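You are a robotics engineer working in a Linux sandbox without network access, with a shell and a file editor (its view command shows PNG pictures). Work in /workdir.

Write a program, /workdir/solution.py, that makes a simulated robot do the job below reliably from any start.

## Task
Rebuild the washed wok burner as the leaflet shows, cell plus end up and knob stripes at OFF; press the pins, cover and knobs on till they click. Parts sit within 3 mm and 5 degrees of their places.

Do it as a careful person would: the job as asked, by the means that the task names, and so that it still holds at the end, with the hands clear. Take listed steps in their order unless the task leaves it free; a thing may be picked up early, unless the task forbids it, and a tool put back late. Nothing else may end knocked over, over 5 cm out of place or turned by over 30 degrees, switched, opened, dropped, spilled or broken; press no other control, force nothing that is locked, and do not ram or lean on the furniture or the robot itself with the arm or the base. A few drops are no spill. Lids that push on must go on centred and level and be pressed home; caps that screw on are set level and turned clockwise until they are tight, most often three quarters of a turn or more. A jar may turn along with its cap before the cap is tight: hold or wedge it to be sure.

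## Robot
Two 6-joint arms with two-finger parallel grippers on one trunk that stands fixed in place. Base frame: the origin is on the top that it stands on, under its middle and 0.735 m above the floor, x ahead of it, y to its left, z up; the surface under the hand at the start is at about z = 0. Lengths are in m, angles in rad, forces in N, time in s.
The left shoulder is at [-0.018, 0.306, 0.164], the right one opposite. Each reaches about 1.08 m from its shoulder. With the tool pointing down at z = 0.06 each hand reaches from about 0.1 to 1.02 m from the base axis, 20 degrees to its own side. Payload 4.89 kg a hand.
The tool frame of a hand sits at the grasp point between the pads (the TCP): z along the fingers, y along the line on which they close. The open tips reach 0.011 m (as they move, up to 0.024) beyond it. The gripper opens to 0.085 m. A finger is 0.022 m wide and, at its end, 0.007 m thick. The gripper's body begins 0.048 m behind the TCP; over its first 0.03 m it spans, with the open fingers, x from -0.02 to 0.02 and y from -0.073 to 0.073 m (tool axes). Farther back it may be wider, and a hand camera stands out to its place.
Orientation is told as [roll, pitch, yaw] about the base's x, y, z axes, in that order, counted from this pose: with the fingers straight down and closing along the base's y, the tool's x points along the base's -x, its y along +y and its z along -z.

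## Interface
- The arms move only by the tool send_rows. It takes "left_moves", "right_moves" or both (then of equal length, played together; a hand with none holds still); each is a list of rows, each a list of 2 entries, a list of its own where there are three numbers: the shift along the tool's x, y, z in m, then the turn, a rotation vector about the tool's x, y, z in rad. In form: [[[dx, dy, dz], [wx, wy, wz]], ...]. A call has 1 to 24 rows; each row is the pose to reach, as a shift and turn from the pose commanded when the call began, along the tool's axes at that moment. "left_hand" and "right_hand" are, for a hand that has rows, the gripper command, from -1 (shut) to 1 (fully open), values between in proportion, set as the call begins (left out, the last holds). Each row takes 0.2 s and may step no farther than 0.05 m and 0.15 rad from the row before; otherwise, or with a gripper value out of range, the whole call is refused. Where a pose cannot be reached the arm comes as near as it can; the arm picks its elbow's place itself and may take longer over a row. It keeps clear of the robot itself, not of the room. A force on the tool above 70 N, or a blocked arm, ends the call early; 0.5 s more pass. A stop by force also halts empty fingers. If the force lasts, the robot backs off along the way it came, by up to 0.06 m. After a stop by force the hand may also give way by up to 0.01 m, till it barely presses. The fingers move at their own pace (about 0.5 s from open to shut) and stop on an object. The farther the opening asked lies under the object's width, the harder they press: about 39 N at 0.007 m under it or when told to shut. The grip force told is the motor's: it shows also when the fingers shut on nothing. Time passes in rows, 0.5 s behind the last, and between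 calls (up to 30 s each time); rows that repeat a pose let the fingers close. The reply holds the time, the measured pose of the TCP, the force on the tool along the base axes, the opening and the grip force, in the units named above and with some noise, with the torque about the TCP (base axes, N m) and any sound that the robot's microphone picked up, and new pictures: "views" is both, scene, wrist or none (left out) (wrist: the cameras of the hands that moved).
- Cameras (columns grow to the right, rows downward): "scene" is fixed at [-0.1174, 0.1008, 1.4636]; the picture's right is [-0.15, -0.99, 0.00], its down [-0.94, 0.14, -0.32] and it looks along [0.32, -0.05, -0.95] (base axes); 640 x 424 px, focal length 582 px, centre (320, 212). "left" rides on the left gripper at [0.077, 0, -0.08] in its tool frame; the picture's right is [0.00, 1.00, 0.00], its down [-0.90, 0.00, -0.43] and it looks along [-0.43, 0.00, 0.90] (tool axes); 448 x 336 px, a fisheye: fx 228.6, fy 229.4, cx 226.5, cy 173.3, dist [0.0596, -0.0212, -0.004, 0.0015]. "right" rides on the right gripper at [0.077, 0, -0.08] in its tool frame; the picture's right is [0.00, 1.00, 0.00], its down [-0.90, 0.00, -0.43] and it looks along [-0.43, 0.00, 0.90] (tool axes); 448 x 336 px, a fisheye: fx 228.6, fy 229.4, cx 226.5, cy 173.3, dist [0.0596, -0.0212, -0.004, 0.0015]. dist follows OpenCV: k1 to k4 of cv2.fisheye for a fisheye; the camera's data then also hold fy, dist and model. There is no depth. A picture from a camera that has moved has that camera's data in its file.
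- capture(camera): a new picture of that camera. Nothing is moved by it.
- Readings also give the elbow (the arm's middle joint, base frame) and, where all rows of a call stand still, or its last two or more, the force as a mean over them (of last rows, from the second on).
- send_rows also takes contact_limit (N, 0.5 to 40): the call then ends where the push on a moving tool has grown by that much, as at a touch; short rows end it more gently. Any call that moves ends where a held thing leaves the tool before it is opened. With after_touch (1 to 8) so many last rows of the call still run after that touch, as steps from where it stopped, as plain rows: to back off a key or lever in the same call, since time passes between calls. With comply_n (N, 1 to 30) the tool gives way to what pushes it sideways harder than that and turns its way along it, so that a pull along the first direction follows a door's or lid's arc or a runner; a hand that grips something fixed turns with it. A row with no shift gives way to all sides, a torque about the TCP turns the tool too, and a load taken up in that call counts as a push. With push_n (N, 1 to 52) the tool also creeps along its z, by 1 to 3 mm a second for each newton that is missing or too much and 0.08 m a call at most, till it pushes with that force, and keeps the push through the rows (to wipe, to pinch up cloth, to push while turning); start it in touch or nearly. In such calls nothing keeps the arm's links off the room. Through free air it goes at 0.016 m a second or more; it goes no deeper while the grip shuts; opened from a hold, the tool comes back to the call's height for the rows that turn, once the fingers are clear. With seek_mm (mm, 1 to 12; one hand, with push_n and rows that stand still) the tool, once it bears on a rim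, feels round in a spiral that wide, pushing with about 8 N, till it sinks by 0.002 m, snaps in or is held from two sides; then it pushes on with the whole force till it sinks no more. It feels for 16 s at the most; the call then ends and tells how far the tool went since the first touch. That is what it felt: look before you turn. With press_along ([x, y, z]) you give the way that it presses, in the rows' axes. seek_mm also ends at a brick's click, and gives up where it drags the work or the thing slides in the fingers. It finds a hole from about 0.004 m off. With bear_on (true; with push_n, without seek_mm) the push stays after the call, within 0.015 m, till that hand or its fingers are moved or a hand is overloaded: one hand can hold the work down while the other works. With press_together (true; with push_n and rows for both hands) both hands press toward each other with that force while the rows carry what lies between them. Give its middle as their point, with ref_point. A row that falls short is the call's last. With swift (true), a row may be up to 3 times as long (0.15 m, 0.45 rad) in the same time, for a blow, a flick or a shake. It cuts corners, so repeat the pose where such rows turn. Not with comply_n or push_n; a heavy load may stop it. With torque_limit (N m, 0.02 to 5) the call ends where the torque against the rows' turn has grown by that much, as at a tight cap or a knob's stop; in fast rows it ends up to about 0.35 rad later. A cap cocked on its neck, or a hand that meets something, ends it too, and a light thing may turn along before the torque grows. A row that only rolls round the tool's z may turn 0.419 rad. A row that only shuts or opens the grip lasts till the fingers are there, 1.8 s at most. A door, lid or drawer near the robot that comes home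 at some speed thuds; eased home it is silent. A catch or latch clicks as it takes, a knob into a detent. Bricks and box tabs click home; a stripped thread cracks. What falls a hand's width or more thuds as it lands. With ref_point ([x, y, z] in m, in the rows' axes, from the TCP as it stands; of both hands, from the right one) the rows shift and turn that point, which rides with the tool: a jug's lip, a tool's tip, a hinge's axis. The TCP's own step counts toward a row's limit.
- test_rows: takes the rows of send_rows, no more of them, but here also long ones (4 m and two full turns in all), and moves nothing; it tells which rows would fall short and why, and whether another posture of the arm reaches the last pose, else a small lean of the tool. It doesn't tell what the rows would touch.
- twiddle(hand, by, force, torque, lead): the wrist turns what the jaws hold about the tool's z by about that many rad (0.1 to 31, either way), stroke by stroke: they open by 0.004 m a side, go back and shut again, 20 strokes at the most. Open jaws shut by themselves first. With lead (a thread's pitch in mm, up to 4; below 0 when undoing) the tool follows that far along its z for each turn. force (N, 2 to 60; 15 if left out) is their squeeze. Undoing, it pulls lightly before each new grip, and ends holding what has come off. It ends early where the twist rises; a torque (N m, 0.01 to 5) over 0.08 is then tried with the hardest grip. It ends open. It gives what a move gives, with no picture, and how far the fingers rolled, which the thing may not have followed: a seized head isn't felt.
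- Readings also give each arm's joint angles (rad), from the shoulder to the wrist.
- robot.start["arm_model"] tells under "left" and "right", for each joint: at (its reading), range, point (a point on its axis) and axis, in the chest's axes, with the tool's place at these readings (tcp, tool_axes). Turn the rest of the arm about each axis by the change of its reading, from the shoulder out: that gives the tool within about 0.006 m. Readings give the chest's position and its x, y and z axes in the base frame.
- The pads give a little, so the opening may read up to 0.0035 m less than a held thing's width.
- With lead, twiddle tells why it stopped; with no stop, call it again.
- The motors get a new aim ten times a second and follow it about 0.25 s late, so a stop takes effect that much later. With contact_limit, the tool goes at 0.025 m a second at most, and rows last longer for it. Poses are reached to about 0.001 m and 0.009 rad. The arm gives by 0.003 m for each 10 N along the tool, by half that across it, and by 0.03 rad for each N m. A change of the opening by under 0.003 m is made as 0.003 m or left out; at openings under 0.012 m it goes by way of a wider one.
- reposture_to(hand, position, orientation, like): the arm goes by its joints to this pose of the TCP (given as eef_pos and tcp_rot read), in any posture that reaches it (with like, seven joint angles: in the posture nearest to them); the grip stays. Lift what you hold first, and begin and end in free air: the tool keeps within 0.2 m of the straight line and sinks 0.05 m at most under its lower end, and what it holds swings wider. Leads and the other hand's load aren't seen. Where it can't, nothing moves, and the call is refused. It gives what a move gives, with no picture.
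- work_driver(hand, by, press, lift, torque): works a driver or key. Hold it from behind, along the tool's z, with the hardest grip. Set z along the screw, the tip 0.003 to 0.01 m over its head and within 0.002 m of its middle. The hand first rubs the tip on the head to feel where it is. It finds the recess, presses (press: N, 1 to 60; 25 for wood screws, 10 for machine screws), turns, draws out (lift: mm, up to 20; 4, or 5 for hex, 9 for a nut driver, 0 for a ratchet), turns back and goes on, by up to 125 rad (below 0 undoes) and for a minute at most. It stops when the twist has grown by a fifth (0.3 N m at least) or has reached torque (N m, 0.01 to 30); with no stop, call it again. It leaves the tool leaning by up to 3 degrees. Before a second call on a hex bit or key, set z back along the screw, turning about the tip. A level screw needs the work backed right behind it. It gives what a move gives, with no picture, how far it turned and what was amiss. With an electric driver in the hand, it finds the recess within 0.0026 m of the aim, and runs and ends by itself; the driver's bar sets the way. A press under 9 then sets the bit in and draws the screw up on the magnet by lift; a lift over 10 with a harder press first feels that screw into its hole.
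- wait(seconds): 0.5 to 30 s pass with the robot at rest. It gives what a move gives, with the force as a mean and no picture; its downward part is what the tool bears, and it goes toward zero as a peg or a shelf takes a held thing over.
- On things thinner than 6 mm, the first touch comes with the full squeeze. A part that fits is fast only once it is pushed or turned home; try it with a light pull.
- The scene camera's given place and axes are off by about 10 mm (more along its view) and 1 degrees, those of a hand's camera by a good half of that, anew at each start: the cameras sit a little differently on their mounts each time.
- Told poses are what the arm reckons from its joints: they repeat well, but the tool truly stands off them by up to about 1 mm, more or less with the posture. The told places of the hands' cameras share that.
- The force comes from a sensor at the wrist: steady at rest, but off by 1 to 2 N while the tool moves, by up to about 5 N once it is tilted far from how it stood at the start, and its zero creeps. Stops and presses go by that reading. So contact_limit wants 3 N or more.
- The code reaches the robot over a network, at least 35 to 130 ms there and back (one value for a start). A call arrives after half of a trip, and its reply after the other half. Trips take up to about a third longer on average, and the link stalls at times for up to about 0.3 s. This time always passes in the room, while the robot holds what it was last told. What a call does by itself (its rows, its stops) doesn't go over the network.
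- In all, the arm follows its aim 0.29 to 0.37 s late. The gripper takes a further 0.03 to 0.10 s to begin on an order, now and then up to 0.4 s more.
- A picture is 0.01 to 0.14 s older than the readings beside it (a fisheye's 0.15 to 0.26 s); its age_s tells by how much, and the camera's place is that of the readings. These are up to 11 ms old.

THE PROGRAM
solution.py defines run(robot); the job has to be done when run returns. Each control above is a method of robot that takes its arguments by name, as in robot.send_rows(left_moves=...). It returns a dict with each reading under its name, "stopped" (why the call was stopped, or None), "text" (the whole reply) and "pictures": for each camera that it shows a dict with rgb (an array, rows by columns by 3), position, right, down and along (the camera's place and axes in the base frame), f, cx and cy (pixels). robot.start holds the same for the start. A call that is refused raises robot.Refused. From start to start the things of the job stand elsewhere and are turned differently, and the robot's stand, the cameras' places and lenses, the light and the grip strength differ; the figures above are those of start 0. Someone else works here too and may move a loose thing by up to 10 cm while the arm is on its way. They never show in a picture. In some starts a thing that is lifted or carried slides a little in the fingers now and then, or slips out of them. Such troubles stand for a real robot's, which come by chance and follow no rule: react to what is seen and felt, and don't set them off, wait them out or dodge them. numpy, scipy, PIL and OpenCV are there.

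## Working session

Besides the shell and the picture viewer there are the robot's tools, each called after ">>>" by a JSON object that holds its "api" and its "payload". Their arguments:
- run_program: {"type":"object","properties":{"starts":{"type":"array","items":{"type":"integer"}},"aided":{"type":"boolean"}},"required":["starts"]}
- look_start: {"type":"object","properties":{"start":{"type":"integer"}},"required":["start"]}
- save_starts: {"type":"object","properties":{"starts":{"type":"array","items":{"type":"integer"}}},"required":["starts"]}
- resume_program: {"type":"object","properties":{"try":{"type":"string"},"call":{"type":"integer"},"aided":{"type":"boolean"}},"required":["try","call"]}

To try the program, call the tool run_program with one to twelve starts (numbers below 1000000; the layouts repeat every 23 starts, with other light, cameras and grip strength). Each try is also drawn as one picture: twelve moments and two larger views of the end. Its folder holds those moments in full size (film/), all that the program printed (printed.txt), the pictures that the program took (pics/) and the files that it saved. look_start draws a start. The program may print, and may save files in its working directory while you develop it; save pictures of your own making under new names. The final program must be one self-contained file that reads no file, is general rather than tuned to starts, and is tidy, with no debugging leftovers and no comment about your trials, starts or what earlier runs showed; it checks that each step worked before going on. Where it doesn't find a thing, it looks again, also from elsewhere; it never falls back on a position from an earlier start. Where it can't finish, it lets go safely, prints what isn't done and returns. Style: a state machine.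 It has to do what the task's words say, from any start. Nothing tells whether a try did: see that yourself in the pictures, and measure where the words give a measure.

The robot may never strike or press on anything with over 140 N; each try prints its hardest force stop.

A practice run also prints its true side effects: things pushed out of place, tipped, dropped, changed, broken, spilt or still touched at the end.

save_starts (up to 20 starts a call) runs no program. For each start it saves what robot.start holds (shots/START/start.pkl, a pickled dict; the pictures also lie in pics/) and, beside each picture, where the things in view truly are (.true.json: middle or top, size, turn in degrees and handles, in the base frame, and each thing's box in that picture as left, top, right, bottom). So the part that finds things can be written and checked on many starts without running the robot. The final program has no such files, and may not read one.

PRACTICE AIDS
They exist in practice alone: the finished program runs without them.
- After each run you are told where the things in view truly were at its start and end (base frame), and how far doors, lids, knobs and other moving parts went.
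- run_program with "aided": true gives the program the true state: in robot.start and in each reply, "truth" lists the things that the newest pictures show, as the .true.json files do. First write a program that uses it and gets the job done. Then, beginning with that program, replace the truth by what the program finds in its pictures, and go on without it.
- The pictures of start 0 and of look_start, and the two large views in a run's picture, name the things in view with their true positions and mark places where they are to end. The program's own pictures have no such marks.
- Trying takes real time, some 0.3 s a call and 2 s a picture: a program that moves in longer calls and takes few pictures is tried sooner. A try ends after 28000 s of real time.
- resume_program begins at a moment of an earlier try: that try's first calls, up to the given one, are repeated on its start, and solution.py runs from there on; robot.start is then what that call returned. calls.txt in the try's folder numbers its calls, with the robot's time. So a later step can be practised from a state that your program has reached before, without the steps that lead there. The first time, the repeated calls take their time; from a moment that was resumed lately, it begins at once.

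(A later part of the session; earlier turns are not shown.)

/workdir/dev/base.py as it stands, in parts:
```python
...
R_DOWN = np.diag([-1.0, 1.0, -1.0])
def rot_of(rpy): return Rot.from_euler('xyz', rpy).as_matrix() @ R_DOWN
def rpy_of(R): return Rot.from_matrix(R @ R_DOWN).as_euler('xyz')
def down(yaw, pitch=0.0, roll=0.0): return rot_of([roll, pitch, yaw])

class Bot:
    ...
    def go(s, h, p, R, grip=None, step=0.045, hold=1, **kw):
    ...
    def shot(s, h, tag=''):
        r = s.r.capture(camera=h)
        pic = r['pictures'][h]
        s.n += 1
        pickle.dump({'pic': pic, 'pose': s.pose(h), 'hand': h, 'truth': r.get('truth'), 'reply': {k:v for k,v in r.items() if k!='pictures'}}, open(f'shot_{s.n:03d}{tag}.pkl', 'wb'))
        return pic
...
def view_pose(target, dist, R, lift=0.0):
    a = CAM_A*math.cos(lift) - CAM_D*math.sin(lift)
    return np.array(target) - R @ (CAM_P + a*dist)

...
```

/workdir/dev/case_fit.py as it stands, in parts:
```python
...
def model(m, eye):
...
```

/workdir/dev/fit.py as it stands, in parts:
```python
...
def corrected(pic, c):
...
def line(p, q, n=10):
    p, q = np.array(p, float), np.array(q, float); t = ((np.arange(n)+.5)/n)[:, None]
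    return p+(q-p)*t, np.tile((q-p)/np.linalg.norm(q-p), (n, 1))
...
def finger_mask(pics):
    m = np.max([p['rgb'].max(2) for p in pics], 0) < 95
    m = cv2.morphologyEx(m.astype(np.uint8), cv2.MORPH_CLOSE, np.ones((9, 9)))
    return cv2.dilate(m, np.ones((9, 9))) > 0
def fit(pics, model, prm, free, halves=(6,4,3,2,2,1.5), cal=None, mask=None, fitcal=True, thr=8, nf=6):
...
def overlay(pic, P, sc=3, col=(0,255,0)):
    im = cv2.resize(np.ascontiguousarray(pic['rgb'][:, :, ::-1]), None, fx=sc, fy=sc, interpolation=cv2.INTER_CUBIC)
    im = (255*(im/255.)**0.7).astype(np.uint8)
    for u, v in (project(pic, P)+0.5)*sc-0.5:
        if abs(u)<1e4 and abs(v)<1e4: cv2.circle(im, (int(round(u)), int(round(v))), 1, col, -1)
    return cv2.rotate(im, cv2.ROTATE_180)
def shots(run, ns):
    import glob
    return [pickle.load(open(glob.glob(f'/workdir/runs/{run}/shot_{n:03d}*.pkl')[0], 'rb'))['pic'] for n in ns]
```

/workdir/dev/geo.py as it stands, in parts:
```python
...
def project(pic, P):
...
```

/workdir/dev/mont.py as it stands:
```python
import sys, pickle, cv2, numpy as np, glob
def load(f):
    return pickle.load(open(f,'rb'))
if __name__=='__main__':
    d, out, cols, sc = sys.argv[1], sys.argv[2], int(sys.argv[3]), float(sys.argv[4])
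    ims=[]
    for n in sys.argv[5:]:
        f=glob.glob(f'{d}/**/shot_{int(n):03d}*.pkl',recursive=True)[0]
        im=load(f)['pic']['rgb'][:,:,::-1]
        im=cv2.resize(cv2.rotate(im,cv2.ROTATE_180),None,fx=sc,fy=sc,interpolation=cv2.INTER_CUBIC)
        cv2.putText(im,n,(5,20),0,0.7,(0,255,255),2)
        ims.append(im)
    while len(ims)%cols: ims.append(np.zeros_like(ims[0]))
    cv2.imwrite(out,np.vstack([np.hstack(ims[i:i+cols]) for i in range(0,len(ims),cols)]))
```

View /workdir/pics/a.png

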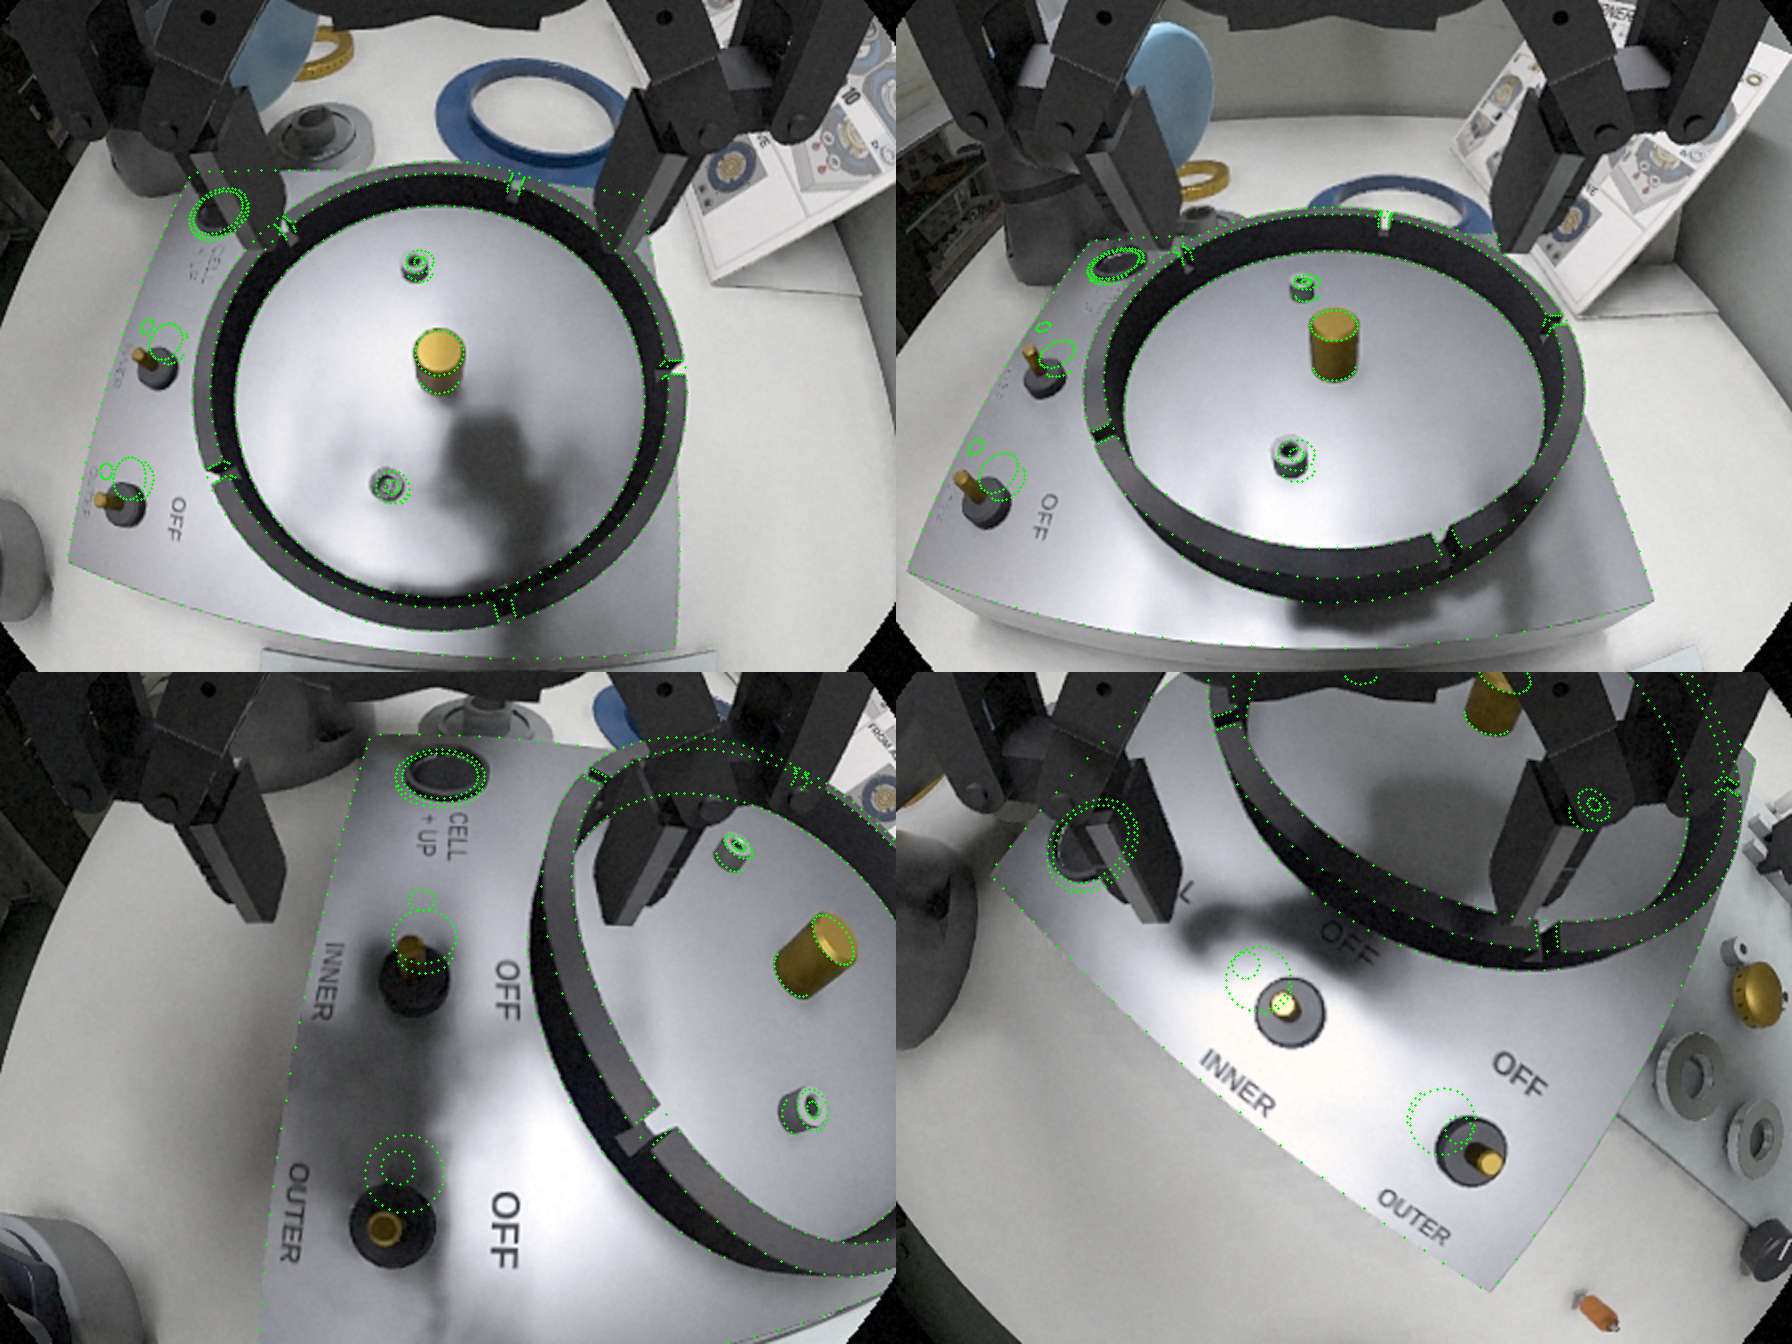

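```bash
cd /workdir/dev; cat > t.py <<'EOF'
from case_fit import *
prm, cal = pickle.load(open('c1.pkl','rb'))
prm.update(ky1=-0.015,ky2=-0.093,kx1=-0.157,kx2=-0.157,sxl=-0.018,sxr=-0.018,cx=-0.157,cy=0.092,zk=0.096)
pics = shots('006_start1', range(1,26)); mask = finger_mask(shots('006_start1', range(1,40)))
prm, cal = fit(pics, model, prm, ['kx1','ky1','kx2','ky2','cx','cy','sxl','sxr','syl','syr'], halves=(5,4,3), cal=cal, mask=mask, fitcal=False)
prm, cal = fit(pics, model, prm, [k for k in prm if k not in ('sa',)], halves=(3,2,2,1.5,1.5), cal=cal, mask=mask)
print(cal.round(4), {k: round(float(v),4) for k,v in prm.items()})
pickle.dump((prm,cal), open('c2.pkl','wb'))
# per picture residual shift
for i,p in enumerate(pics):
    import io, contextlib
    with contextlib.redirect_stdout(io.StringIO()):
        pr,_ = fit([p], model, prm, ['x','y','a'], halves=(1.5,1.5), cal=cal, mask=mask, fitcal=False)
    print(i+1, np.round([1000*(pr[k]-prm[k]) for k in 'xya'],2), end='; ')
ims=[]
for n in (8,10,12,16):
    q = corrected(pics[n], cal); P,T,vis = model(prm, q['position']); ims.append(overlay(q, P[vis], 2))
cv2.imwrite('/workdir/pics/a.png', np.vstack([np.hstack(ims[:2]), np.hstack(ims[2:])]))
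EOF
time python3 t.py
```

```text
half 5 n 12180 med 0.528
half 4 n 12175 med 0.499
half 3 n 11528 med 0.44
half 3 n 11486 med 0.255
half 2 n 11173 med 0.199
half 2 n 11347 med 0.19
half 1.5 n 10638 med 0.167
half 1.5 n 10632 med 0.166
[-0.0015  0.0026 -0.0018 -0.0118  0.0041 -0.0083] {'x': 0.3394, 'y': 0.1598, 'a': -0.0469, 'zr': 0.1002, 'zd': 0.0709, 'ri': 0.108, 'ro': 0.1178, 'sa': 0.0, 'sw': 0.0069, 'zp': 0.0986, 'rp': 0.012, 'sxl': -0.0189, 'syl': 0.0585, 'sxr': -0.019, 'syr': -0.0587, 'zs': 0.0822, 'rs': 0.0073, 'rh': 0.0036, 'kx1': -0.1569, 'ky1': -0.0151, 'kx2': -0.157, 'ky2': -0.092, 'zb': 0.0778, 'rb': 0.012, 'zk': 0.0954, 'rk': 0.004, 'cx': -0.152, 'cy': 0.0981, 'zc': 0.071, 'rc': 0.0204, 'rci': 0.0205, 'xb': 0.1245, 'xf': -0.1948, 'w': 0.1346}
1 [ 0.04  0.06 -0.16]; 2 [-0.1   0.06  0.35]; 3 [0.24 0.05 0.45]; 4 [ 0.09 -0.15 -0.62]; 5 [ 0.    0.18 -0.09]; 6 [0.03 0.06 0.18]; 7 [ 0.22 -0.06  0.43]; 8 [-0.12 -0.12  0.08]; 9 [0.14 0.09 0.65]; 10 [-0.05 -0.16 -1.21]; 11 [-0.1   0.05 -0.47]; 12 [ 0.11  0.11 -0.31]; 13 [-0.15 -0.44 -0.23]; 14 [ 0.02 -0.1  -0.9 ]; 15 [-0.27  0.11 -0.16]; 16 [ 0.02 -0.05  0.22]; 17 [ 0.05 -0.09 -0.59]; 18 [ 0.   -0.1  -0.06]; 19 [-0.06  0.12 -0.3 ]; 20 [ 0.25  0.01 -0.26]; 21 [-0.24  0.09  0.21]; 22 [-0.16  0.03  0.98]; 23 [-0.1  -0.1   1.21]; 24 [ 0.05 -0.1  -0.67]; 25 [-0.  -0.2  0.1]; 
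real	1m2.546s
user	1m7.440s
sys	0m0.211s
```

```bash
cd /workdir
cat > dev/kin.py <<'EOF'
BASE_XY = (0.06, 0.42); SHOULDER_Z = 0.164; UPPER, FORE, WRIST, HAND, SIDE = 0.425, 0.392, 0.100, 0.242, 0.134
MIRROR = {'left': np.diag([1.0, 1.0, 1.0]), 'right': np.diag([1.0, -1.0, 1.0])}
def rx(a): c, s = math.cos(a), math.sin(a); return np.array([[1, 0, 0], [0, c, -s], [0, s, c]])
def ry(a): c, s = math.cos(a), math.sin(a); return np.array([[c, 0, s], [0, 1, 0], [-s, 0, c]])
def rz(a): c, s = math.cos(a), math.sin(a); return np.array([[c, -s, 0], [s, c, 0], [0, 0, 1]])
def frames(h, q):
    R1 = rz(-q[0]); o = np.array([*BASE_XY, SHOULDER_Z])
    R2 = R1 @ ry(q[1]); e = o + R2[:, 2]*UPPER
    R3 = R1 @ ry(q[1]+q[2]); w = e + R3[:, 2]*FORE
    R4 = R1 @ ry(q[1]+q[2]-q[3]); w3 = w + R4 @ [WRIST, -SIDE, 0]
    R5 = R4 @ rx(q[4]-math.pi/2); R6 = R5 @ rz(q[5]) @ R_DOWN
    M = MIRROR[h]
    return [(M@p, M@R) for p, R in ((o, R1), (o, R2), (e, R3), (w, R4), (w3, R5))] + [(M@(w3+R6[:, 2]*HAND), M@R6@M)]
def fk(h, q): return frames(h, q)[-1]
def ik(h, p, R, near=0.0):
    M = MIRROR[h]; p = M@np.asarray(p, float); R = M@R@M
    w3 = p - R[:, 2]*HAND - [*BASE_XY, SHOULDER_Z]
    d = math.hypot(w3[0], w3[1])
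    if d < SIDE+0.003: return None
    q0 = -(math.atan2(w3[1], w3[0]) + math.asin(SIDE/d))
    A = rz(q0) @ R @ R_DOWN
    th = math.atan2(A[0, 2], A[2, 2]); ps = math.asin(-A[1, 2]); q5 = math.atan2(A[1, 0], A[1, 1])
    f = math.sqrt(d*d-SIDE*SIDE) - WRIST*math.cos(th); z = w3[2] + WRIST*math.sin(th)
    c = (f*f+z*z-UPPER**2-FORE**2)/(2*UPPER*FORE)
    if abs(c) >= 1: return None
    q2 = math.acos(c); q1 = math.atan2(f, z) - math.atan2(FORE*math.sin(q2), UPPER+FORE*c)
    return np.array([q0, q1, q2, q1+q2-th, ps+math.pi/2, q5])
def joints(r, h): return np.delete(np.array(r[h+'_joint angles']), 2)
EOF
cat > dev/t.py <<'EOF'
exec(open('/workdir/dev/base.py').read()); exec(open('/workdir/dev/kin.py').read())
for i in range(0,26,3):
    s=pickle.load(open(f'/workdir/shots/{i}/start.pkl','rb'))
    for h in ('left','right'):
        q=joints(s,h); p,R=fk(h,q)
        print(h,((p-s[h+'_eef_pos'])*1000).round(1), (rpy_of(R)-s[h+'_tcp_rot']).round(3), (ik(h,s[h+'_eef_pos'],rot_of(s[h+'_tcp_rot']))-q).round(3))
for n in (26,29,36,37):
    p,R=pickle.load(open(f'/workdir/runs/006_start1/shot_{n:03d}.pkl','rb'))['pose']
    q=ik('right',p,R); F=frames('right',q); print(n,p,q.round(2),np.abs(fk('right',q)[1]-R).max(), 'elbow',F[2][0].round(3),'w',F[3][0].round(3),F[4][0].round(3))
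EOF
python3 dev/t.py
cat > dev/m4.py <<'EOF'
def run(robot):
    b = Bot(robot)
    b.go('left', [0.40, 0.12, 0.33], down(0))
    b.go('left', [0.35, 0.2, 0.33], down(0)); b.shot('left')
    b.go('left', [0.35, 0.2, 0.33], down(1.57, -0.5), hold=3); b.shot('left')
    b.go('left', [0.35, 0.3, 0.40], down(1.57, -0.9), hold=3); b.shot('left')
    b.go('left', [0.35, 0.2, 0.33], down(0))
    b.go('right', [0.35, -0.66, 0.35], down(0))
    b.go('right', [0.45, -0.4, 0.3], down(0))
    b.go('right', [0.42, -0.2, 0.25], down(0))
    R = down(-1.57, -1.0)
    b.go('left', [0.42, 0.1, 0.33], down(-1.57, -0.3))
    b.go('left', view_pose([0.42, -0.2, 0.31], 0.24, R, 0.15), R, hold=3); b.shot('left')
    b.go('right', [0.42, -0.2, 0.25], down(1.57), hold=3); b.shot('left')
    b.go('right', [0.42, -0.2, 0.25], down(0), hold=3)
    b.go('right', [0.42, -0.2, 0.25], down(-1.57), hold=3); b.shot('left')
    for g in (0.5, 0.0, -0.5, -0.8, -1):
        r = b.go('right', [0.42, -0.2, 0.25], down(-1.57), grip=g, hold=6); b.shot('left'); b.shot('right'); print(g, r['right_width'], r['right_grip_force'])
    b.go('right', [0.42, -0.2, 0.25], down(0), hold=3)
    R = down(-1.57, -1.1)
    b.go('left', [0.35, 0.15, 0.3], R, hold=3); b.shot('left')
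    b.go('left', [0.4, 0.1, 0.3], down(-1.57, -0.3))
    b.go('left', [0.3, 0.0, 0.2], down(-2.8, -0.7), hold=3); b.shot('left')
    b.go('left', [0.3, 0.0, 0.2], down(-2.2, -0.7), hold=3); b.shot('left')
    # tip length by touch
    b.go('left', [0.4, 0.15, 0.3], down(-1.57))
    b.go('right', [0.58, -0.25, 0.2], down(0))
    for g in (1, 0.5, 0.0, -0.5, -0.8, -1):
        b.go('right', [0.58, -0.25, 0.04], down(0), grip=g, hold=5)
        r = b.go('right', [0.58, -0.25, 0.0], down(0), step=0.002, hold=0, contact_limit=4)
        print(g, r['right_width'], r['right_eef_pos'], r['right_wrist_force'])
    print(r['text'])
    b.go('right', [0.58, -0.25, 0.2], down(0))
EOF
cat dev/base.py dev/kin.py dev/m4.py > solution.py
```

```text
left [0.  0.1 0.2] [ 0.001 -0.     0.001] [-0.    -0.     0.001  0.001 -0.001 -0.001]
right [0.2 0.4 0.1] [0.001 0.001 0.002] [-0.002 -0.001  0.001  0.001  0.     0.   ]
left [-0.6  0.   0.3] [ 0.002 -0.001  0.   ] [-0.002  0.     0.001  0.001 -0.002 -0.002]
right [0.6 0.1 0.7] [-0.002  0.001  0.002] [-0.003 -0.     0.001 -0.    -0.001 -0.001]
left [0.4 0.3 0.8] [-0.001 -0.003  0.   ] [ 0.001  0.001 -0.    -0.002 -0.     0.001]
right [-0.1 -0.1  0.3] [-0.001 -0.001 -0.001] [ 0.     0.001 -0.    -0.001 -0.    -0.001]
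left [-0.3 -0.1 -0.3] [ 0. -0. -0.] [-0.     0.    -0.001 -0.001 -0.    -0.   ]
right [-0.1 -0.1 -0.4] [-0.  0. -0.] [ 0.     0.    -0.001 -0.001 -0.     0.   ]
left [ 0.6  0.3 -0.4] [-0.    -0.001  0.002] [ 0.001  0.    -0.002 -0.002 -0.    -0.001]
right [-0.5  0.1 -0.3] [-0.  0. -0.] [ 0.     0.001 -0.001  0.    -0.     0.   ]
left [-0.1 -0.1  0.4] [-0.    -0.001 -0.002] [-0.     0.001  0.    -0.    -0.     0.002]
right [ 0.3 -0.1  0.2] [-0.001 -0.     0.001] [-0.    -0.     0.    -0.     0.     0.001]
left [0.1 0.  0.8] [-0.    -0.001  0.   ] [ 0.     0.001  0.001  0.    -0.     0.   ]
right [-0.1 -0.1  0. ] [-0.  0. -0.] [ 0.  0.  0.  0. -0.  0.]
left [0.3 0.7 0.9] [-0.001 -0.002  0.002] [ 0.001  0.002 -0.    -0.    -0.    -0.001]
right [-0.  -0.   0.9] [-0.003  0.001  0.   ] [-0.     0.001  0.001 -0.001 -0.001 -0.   ]
left [-0.2 -0.1  0.2] [ 0.    -0.    -0.001] [-0.     0.001 -0.     0.    -0.     0.001]
right [ 0.1  0.1 -0.4] [-0.  0.  0.] [-0.    -0.    -0.001 -0.001 -0.    -0.   ]
26 [ 0.4416 -0.2313  0.1655] [-0.27 -0.16  2.3   1.92  0.91 -1.92] 2.220446049250313e-16 elbow [-0.007 -0.402  0.583] w [ 0.313 -0.489  0.374] [ 0.442 -0.385  0.352]
29 [ 0.4379 -0.2456  0.1953] [-0.34 -0.34  2.39  2.01  0.87 -1.65] 3.3306690738754696e-16 elbow [-0.073 -0.373  0.565] w [ 0.255 -0.488  0.385] [ 0.394 -0.395  0.38 ]
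36 [ 0.2765 -0.1075  0.0908] [ 0.56 -0.16  2.72  3.05  1.5  -0.12] 1.1102230246251565e-16 elbow [ 0.002 -0.457  0.583] w [ 0.184 -0.342  0.256] [ 0.188 -0.182  0.303]
37 [ 0.3698 -0.0623  0.0898] [0.57 0.13 2.14 2.27 1.57 0.57] 1.695692197767329e-16 elbow [ 0.107 -0.39   0.585] w [ 0.359 -0.229  0.332] [ 0.371 -0.062  0.332]
```

>>> {"api": "run_program", "payload": {"starts": [4]}}

```text
start 4: the program ran to its end; ended at 99 s after 57 calls; force stops 0; side effects: none; picture: runs/007_start4/film.png
truly, at the start (base frame, m): wok burner case middle [0.357, -0.139, 0.05], turned -90.0 degrees; blue drip pan middle [0.388, 0.21, 0.01], turned -87.0 degrees; burner head middle [0.179, 0.127, 0.022], turned 57.0 degrees; brass flame ring middle [0.18, 0.324, 0.008], turned -173.0 degrees; brass centre burner middle [0.307, -0.415, 0.019], turned -109.0 degrees; red cell middle [0.328, -0.495, 0.039], turned -90.0 degrees; wok support arm middle [0.414, -0.344, 0.04], turned 0.0 degrees; wok support arm middle [0.414, -0.392, 0.04], turned 0.0 degrees; wok support arm middle [0.414, -0.44, 0.04], turned 0.0 degrees; wok support arm middle [0.414, -0.488, 0.04], turned 0.0 degrees; wok support arm middle [0.414, -0.536, 0.04], turned 0.0 degrees; chrome bezel middle [0.238, -0.34, 0.02], turned -90.0 degrees; chrome bezel middle [0.238, -0.412, 0.02], turned -90.0 degrees; cell cover middle [0.496, -0.376, 0.016], turned -7.0 degrees; white spark pin middle [0.166, -0.554, 0.022], turned 140.0 degrees; black gas knob middle [0.238, -0.48, 0.02], turned -55.0 degrees
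truly, at the end (base frame, m): wok burner case middle [0.357, -0.139, 0.05], turned -90.0 degrees; blue drip pan middle [0.388, 0.21, 0.01], turned -87.0 degrees; burner head middle [0.179, 0.127, 0.022], turned 57.0 degrees; brass flame ring middle [0.18, 0.324, 0.008], turned -173.0 degrees; brass centre burner middle [0.307, -0.415, 0.019], turned -109.0 degrees; red cell middle [0.328, -0.495, 0.039], turned -90.0 degrees; wok support arm middle [0.414, -0.344, 0.04], turned 0.0 degrees; wok support arm middle [0.414, -0.392, 0.04], turned 0.0 degrees; wok support arm middle [0.414, -0.44, 0.04], turned 0.0 degrees; wok support arm middle [0.414, -0.488, 0.04], turned 0.0 degrees; wok support arm middle [0.414, -0.536, 0.04], turned 0.0 degrees; chrome bezel middle [0.238, -0.34, 0.02], turned -90.0 degrees; chrome bezel middle [0.238, -0.412, 0.02], turned -90.0 degrees; cell cover middle [0.496, -0.376, 0.016], turned -7.0 degrees; white spark pin middle [0.166, -0.554, 0.022], turned 140.0 degrees; black gas knob middle [0.238, -0.48, 0.02], turned -55.0 degrees
0.5 0.064 0.0
0.0 0.042 0.0
-0.5 0.0211 0.1
-0.8 0.0084 0.0
-1 0.0 23.2
STOP stopped in row 17 (right hand): the force on the tool changed by as much as was asked; the commanded pose now lies on the row's line, as far along as the tool got
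1 0.0852 [0.5808, -0.2502, 0.0112] [0.6, -0.7, 0.2]
STOP stopped in row 14 (right hand): the force on the tool changed by as much as was asked; the commanded pose now lies on the row's line, as far along as the tool got
0.5 0.0643 [0.5792, -0.25, 0.0184] [0.6, -0.1, 0.8]
STOP stopped in row 11 (right hand): the force on the tool changed by as much as was asked; the commanded pose now lies on the row's line, as far along as the tool got
0.0 0.0424 [0.5803, -0.2496, 0.0225] [0.1, -0.2, 0.9]
STOP stopped in row 11 (right hand): the force on the tool changed by as much as was asked; the commanded pose now lies on the row's line, as far along as the tool got
-0.5 0.0211 [0.5803, -0.2504, 0.0246] [0.3, -0.1, 0.8]
STOP stopped in row 10 (right hand): the force on the tool changed by as much as was asked; the commanded pose now lies on the row's line, as far along as the tool got
-0.8 0.0092 [0.5794, -0.2503, 0.0248] [-0.4, 0.0, 0.7]
STOP stopped in row 10 (right hand): the force on the tool changed by as much as was asked; the commanded pose now lies on the row's line, as far along as the tool got
-1 0.0 [0.5801, -0.2502, 0.0244] [0.2, 0.1, 0.5]
t: 96.8
left_eef_pos: [0.4, 0.1502, 0.2996]
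left_tcp_rot: [-0.002, -0.005, -1.569]
left_wrist_force: [-0.6, -0.3, -0.4]
left_wrist_torque: [0.03, -0.1, 0.0]
left_width: 0.0852
left_grip_force: 0.1
left_joint angles: [0.354, -0.183, 0.0, 1.857, 1.674, 1.566, -1.216]
left_elbow: [-0.0151, 0.4401, 0.5819]
right_eef_pos: [0.5801, -0.2502, 0.0244]
right_tcp_rot: [0.002, 0.002, 0.004]
right_wrist_force: [0.2, 0.1, 0.5]
right_wrist_torque: [0.0, -0.03, 0.03]
right_width: 0.0
right_grip_force: 0.0
right_joint angles: [0.068, 0.401, 0.0, 1.998, 2.398, 1.569, 0.065]
right_elbow: [0.2251, -0.402, 0.5549]
right joints allow a turn about the tool's z of: [2.967, -2.967]
chest position: [-0.0, -0.0001, 0.164]
chest axes: [[1.0, 0.0, 0.0], [0.0, 1.0, 0.0], [0.0, 0.0, 1.0]]
head pan, tilt: [-0.195, 1.105]
stopped in row 10 (right hand): the force on the tool changed by as much as was asked; the commanded pose now lies on the row's line, as far along as the tool got
```

```bash
cd /workdir; cat > dev/t.py <<'EOF'
import sys; sys.path.insert(0,'/workdir/dev')
from fit import *
pics=shots('007_start4',range(1,20))
def g(p,sc=1.5): return overlay(p,np.zeros((0,3)),sc)
ims=[g(pics[i-1]) for i in (2,3,4,5,6,9,15,17,18)]
cv2.imwrite('/workdir/pics/a.png',np.vstack([np.hstack(ims[i:i+3]) for i in (0,3,6)]))
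EOF
python3 dev/t.py
```

```text
(no output)
```

View /workdir/pics/a.png

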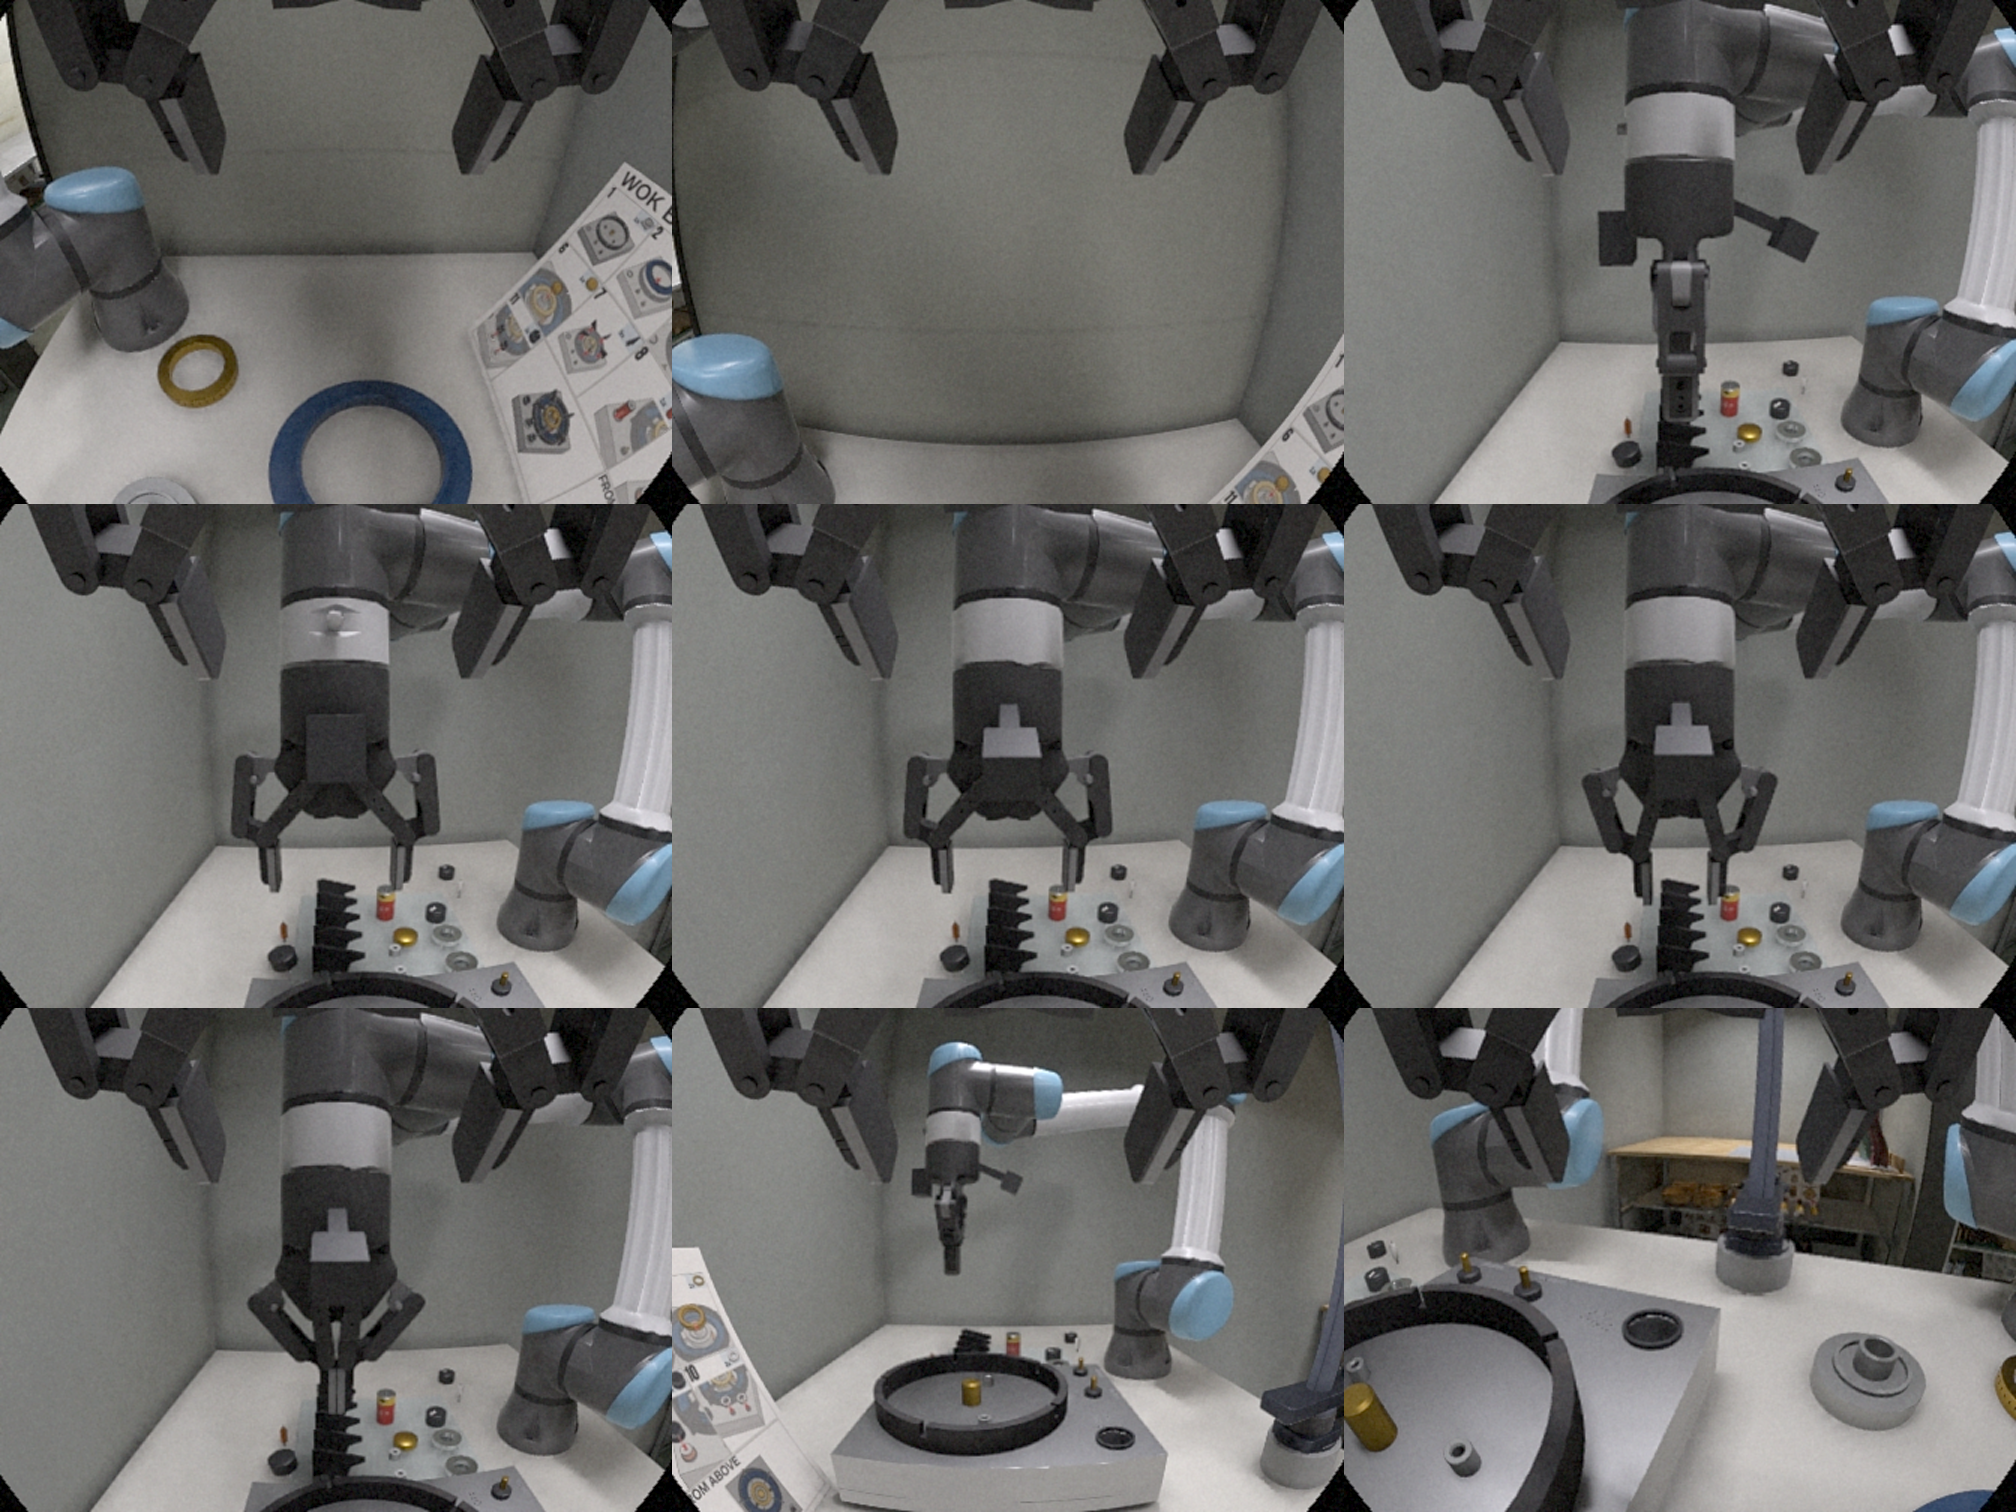

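```bash
cd /workdir; cat >> dev/geo.py <<'EOF'
def plane(pic, o, eu, ev, u0, u1, v0, v1, res, step=0.01, gam=0.7):
    us = np.arange(u0, u1, res); vs = np.arange(v1, v0, -res); U, V = np.meshgrid(us, vs)
    P = np.array(o)+U[...,None]*np.array(eu)+V[...,None]*np.array(ev)
    uv = project(pic, P).astype(np.float32)
    im = cv2.remap(np.ascontiguousarray(pic['rgb'][:,:,::-1]), uv[...,0], uv[...,1], cv2.INTER_CUBIC)
    im = (255*(im/255.)**gam).astype(np.uint8); ov = im.copy()
    for k in range(int(np.ceil(u0/step)), int(u1/step)+1):
        x = int(round((k*step-u0)/res)); cv2.line(ov,(x,0),(x,im.shape[0]),(0,255,255),1); cv2.putText(im,f'{k*step*1000:.0f}',(x+1,10),0,0.35,(0,0,255),1); cv2.putText(ov,f'{k*step*1000:.0f}',(x+1,10),0,0.35,(0,0,255),1)
    for k in range(int(np.ceil(v0/step)), int(v1/step)+1):
        y = int(round((v1-k*step)/res)); cv2.line(ov,(0,y),(im.shape[1],y),(0,255,255),1); cv2.putText(im,f'{k*step*1000:.0f}',(0,y-1),0,0.35,(0,0,255),1); cv2.putText(ov,f'{k*step*1000:.0f}',(0,y-1),0,0.35,(0,0,255),1)
    return cv2.addWeighted(im,0.65,ov,0.35,0)
EOF
cat > dev/t.py <<'EOF'
import sys; sys.path.insert(0,'/workdir/dev')
from fit import *
pics=shots('007_start4',range(1,20))
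ims=[plane(pics[i-1],[0.42,-0.195,0.25],[-1,0,0],[0,0,1],-0.11,0.11,-0.04,0.16,0.00035,0.02) for i in (4,6,9,15)]
ims+=[plane(pics[16],[0.42,-0.2,0.25],[-1,0,0],[0,0,1],-0.11,0.11,-0.04,0.16,0.00035,0.02)]
p=shots('006_start1',[9])[0]
x=plane(pics[16],[0,0,0],[-1,0,0],[0,0,1],-0.15,0.07,0,0.2,0.00035,0.02); ims.append(x)
h=min(i.shape[0] for i in ims); w=min(i.shape[1] for i in ims); ims=[i[:h,:w] for i in ims]
cv2.imwrite('/workdir/pics/a.png',np.vstack([np.hstack(ims[i:i+3]) for i in (0,3)]))
EOF
python3 dev/t.py
```

```text
Traceback (most recent call last):
  File "/workdir/dev/t.py", line 4, in <module>
    ims=[plane(pics[i-1],[0.42,-0.195,0.25],[-1,0,0],[0,0,1],-0.11,0.11,-0.04,0.16,0.00035,0.02) for i in (4,6,9,15)]
         ^^^^^
NameError: name 'plane' is not defined. Did you mean: 'line'?
```

View /workdir/pics/a.png

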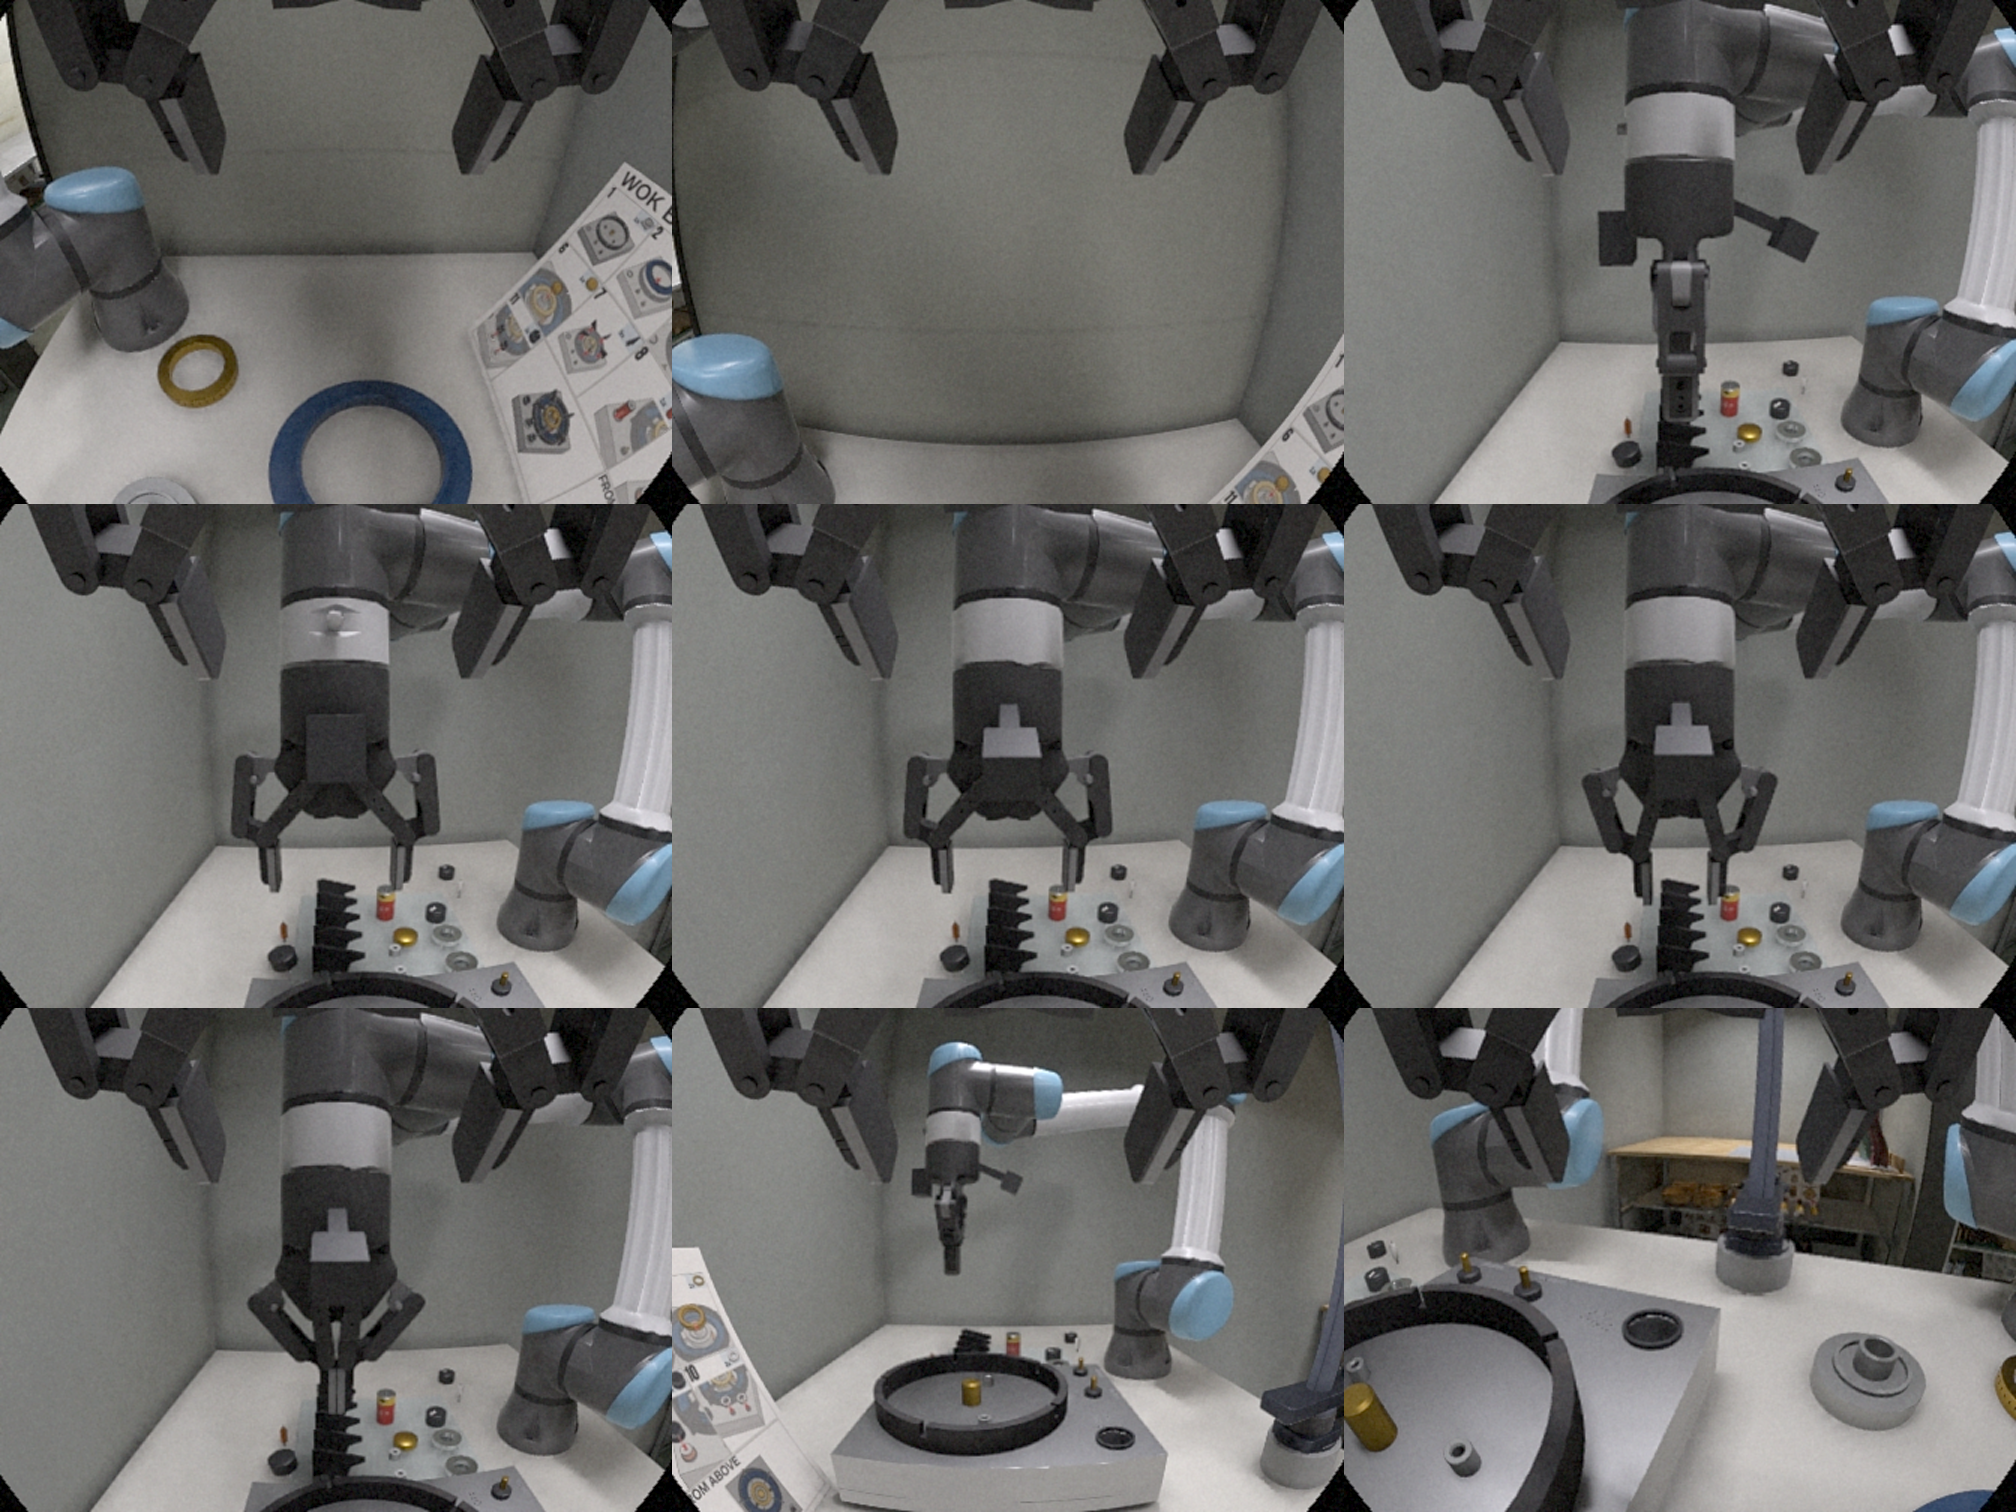

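```bash
cd /workdir; sed -i 's/^from geo import .*/from geo import */' dev/fit.py; python3 dev/t.py && python3 -c "
import cv2; im=cv2.imread('pics/a.png'); cv2.imwrite('pics/a.png',cv2.resize(im,None,fx=0.85,fy=0.85,interpolation=cv2.INTER_AREA))"
```

```text
(no output)
```

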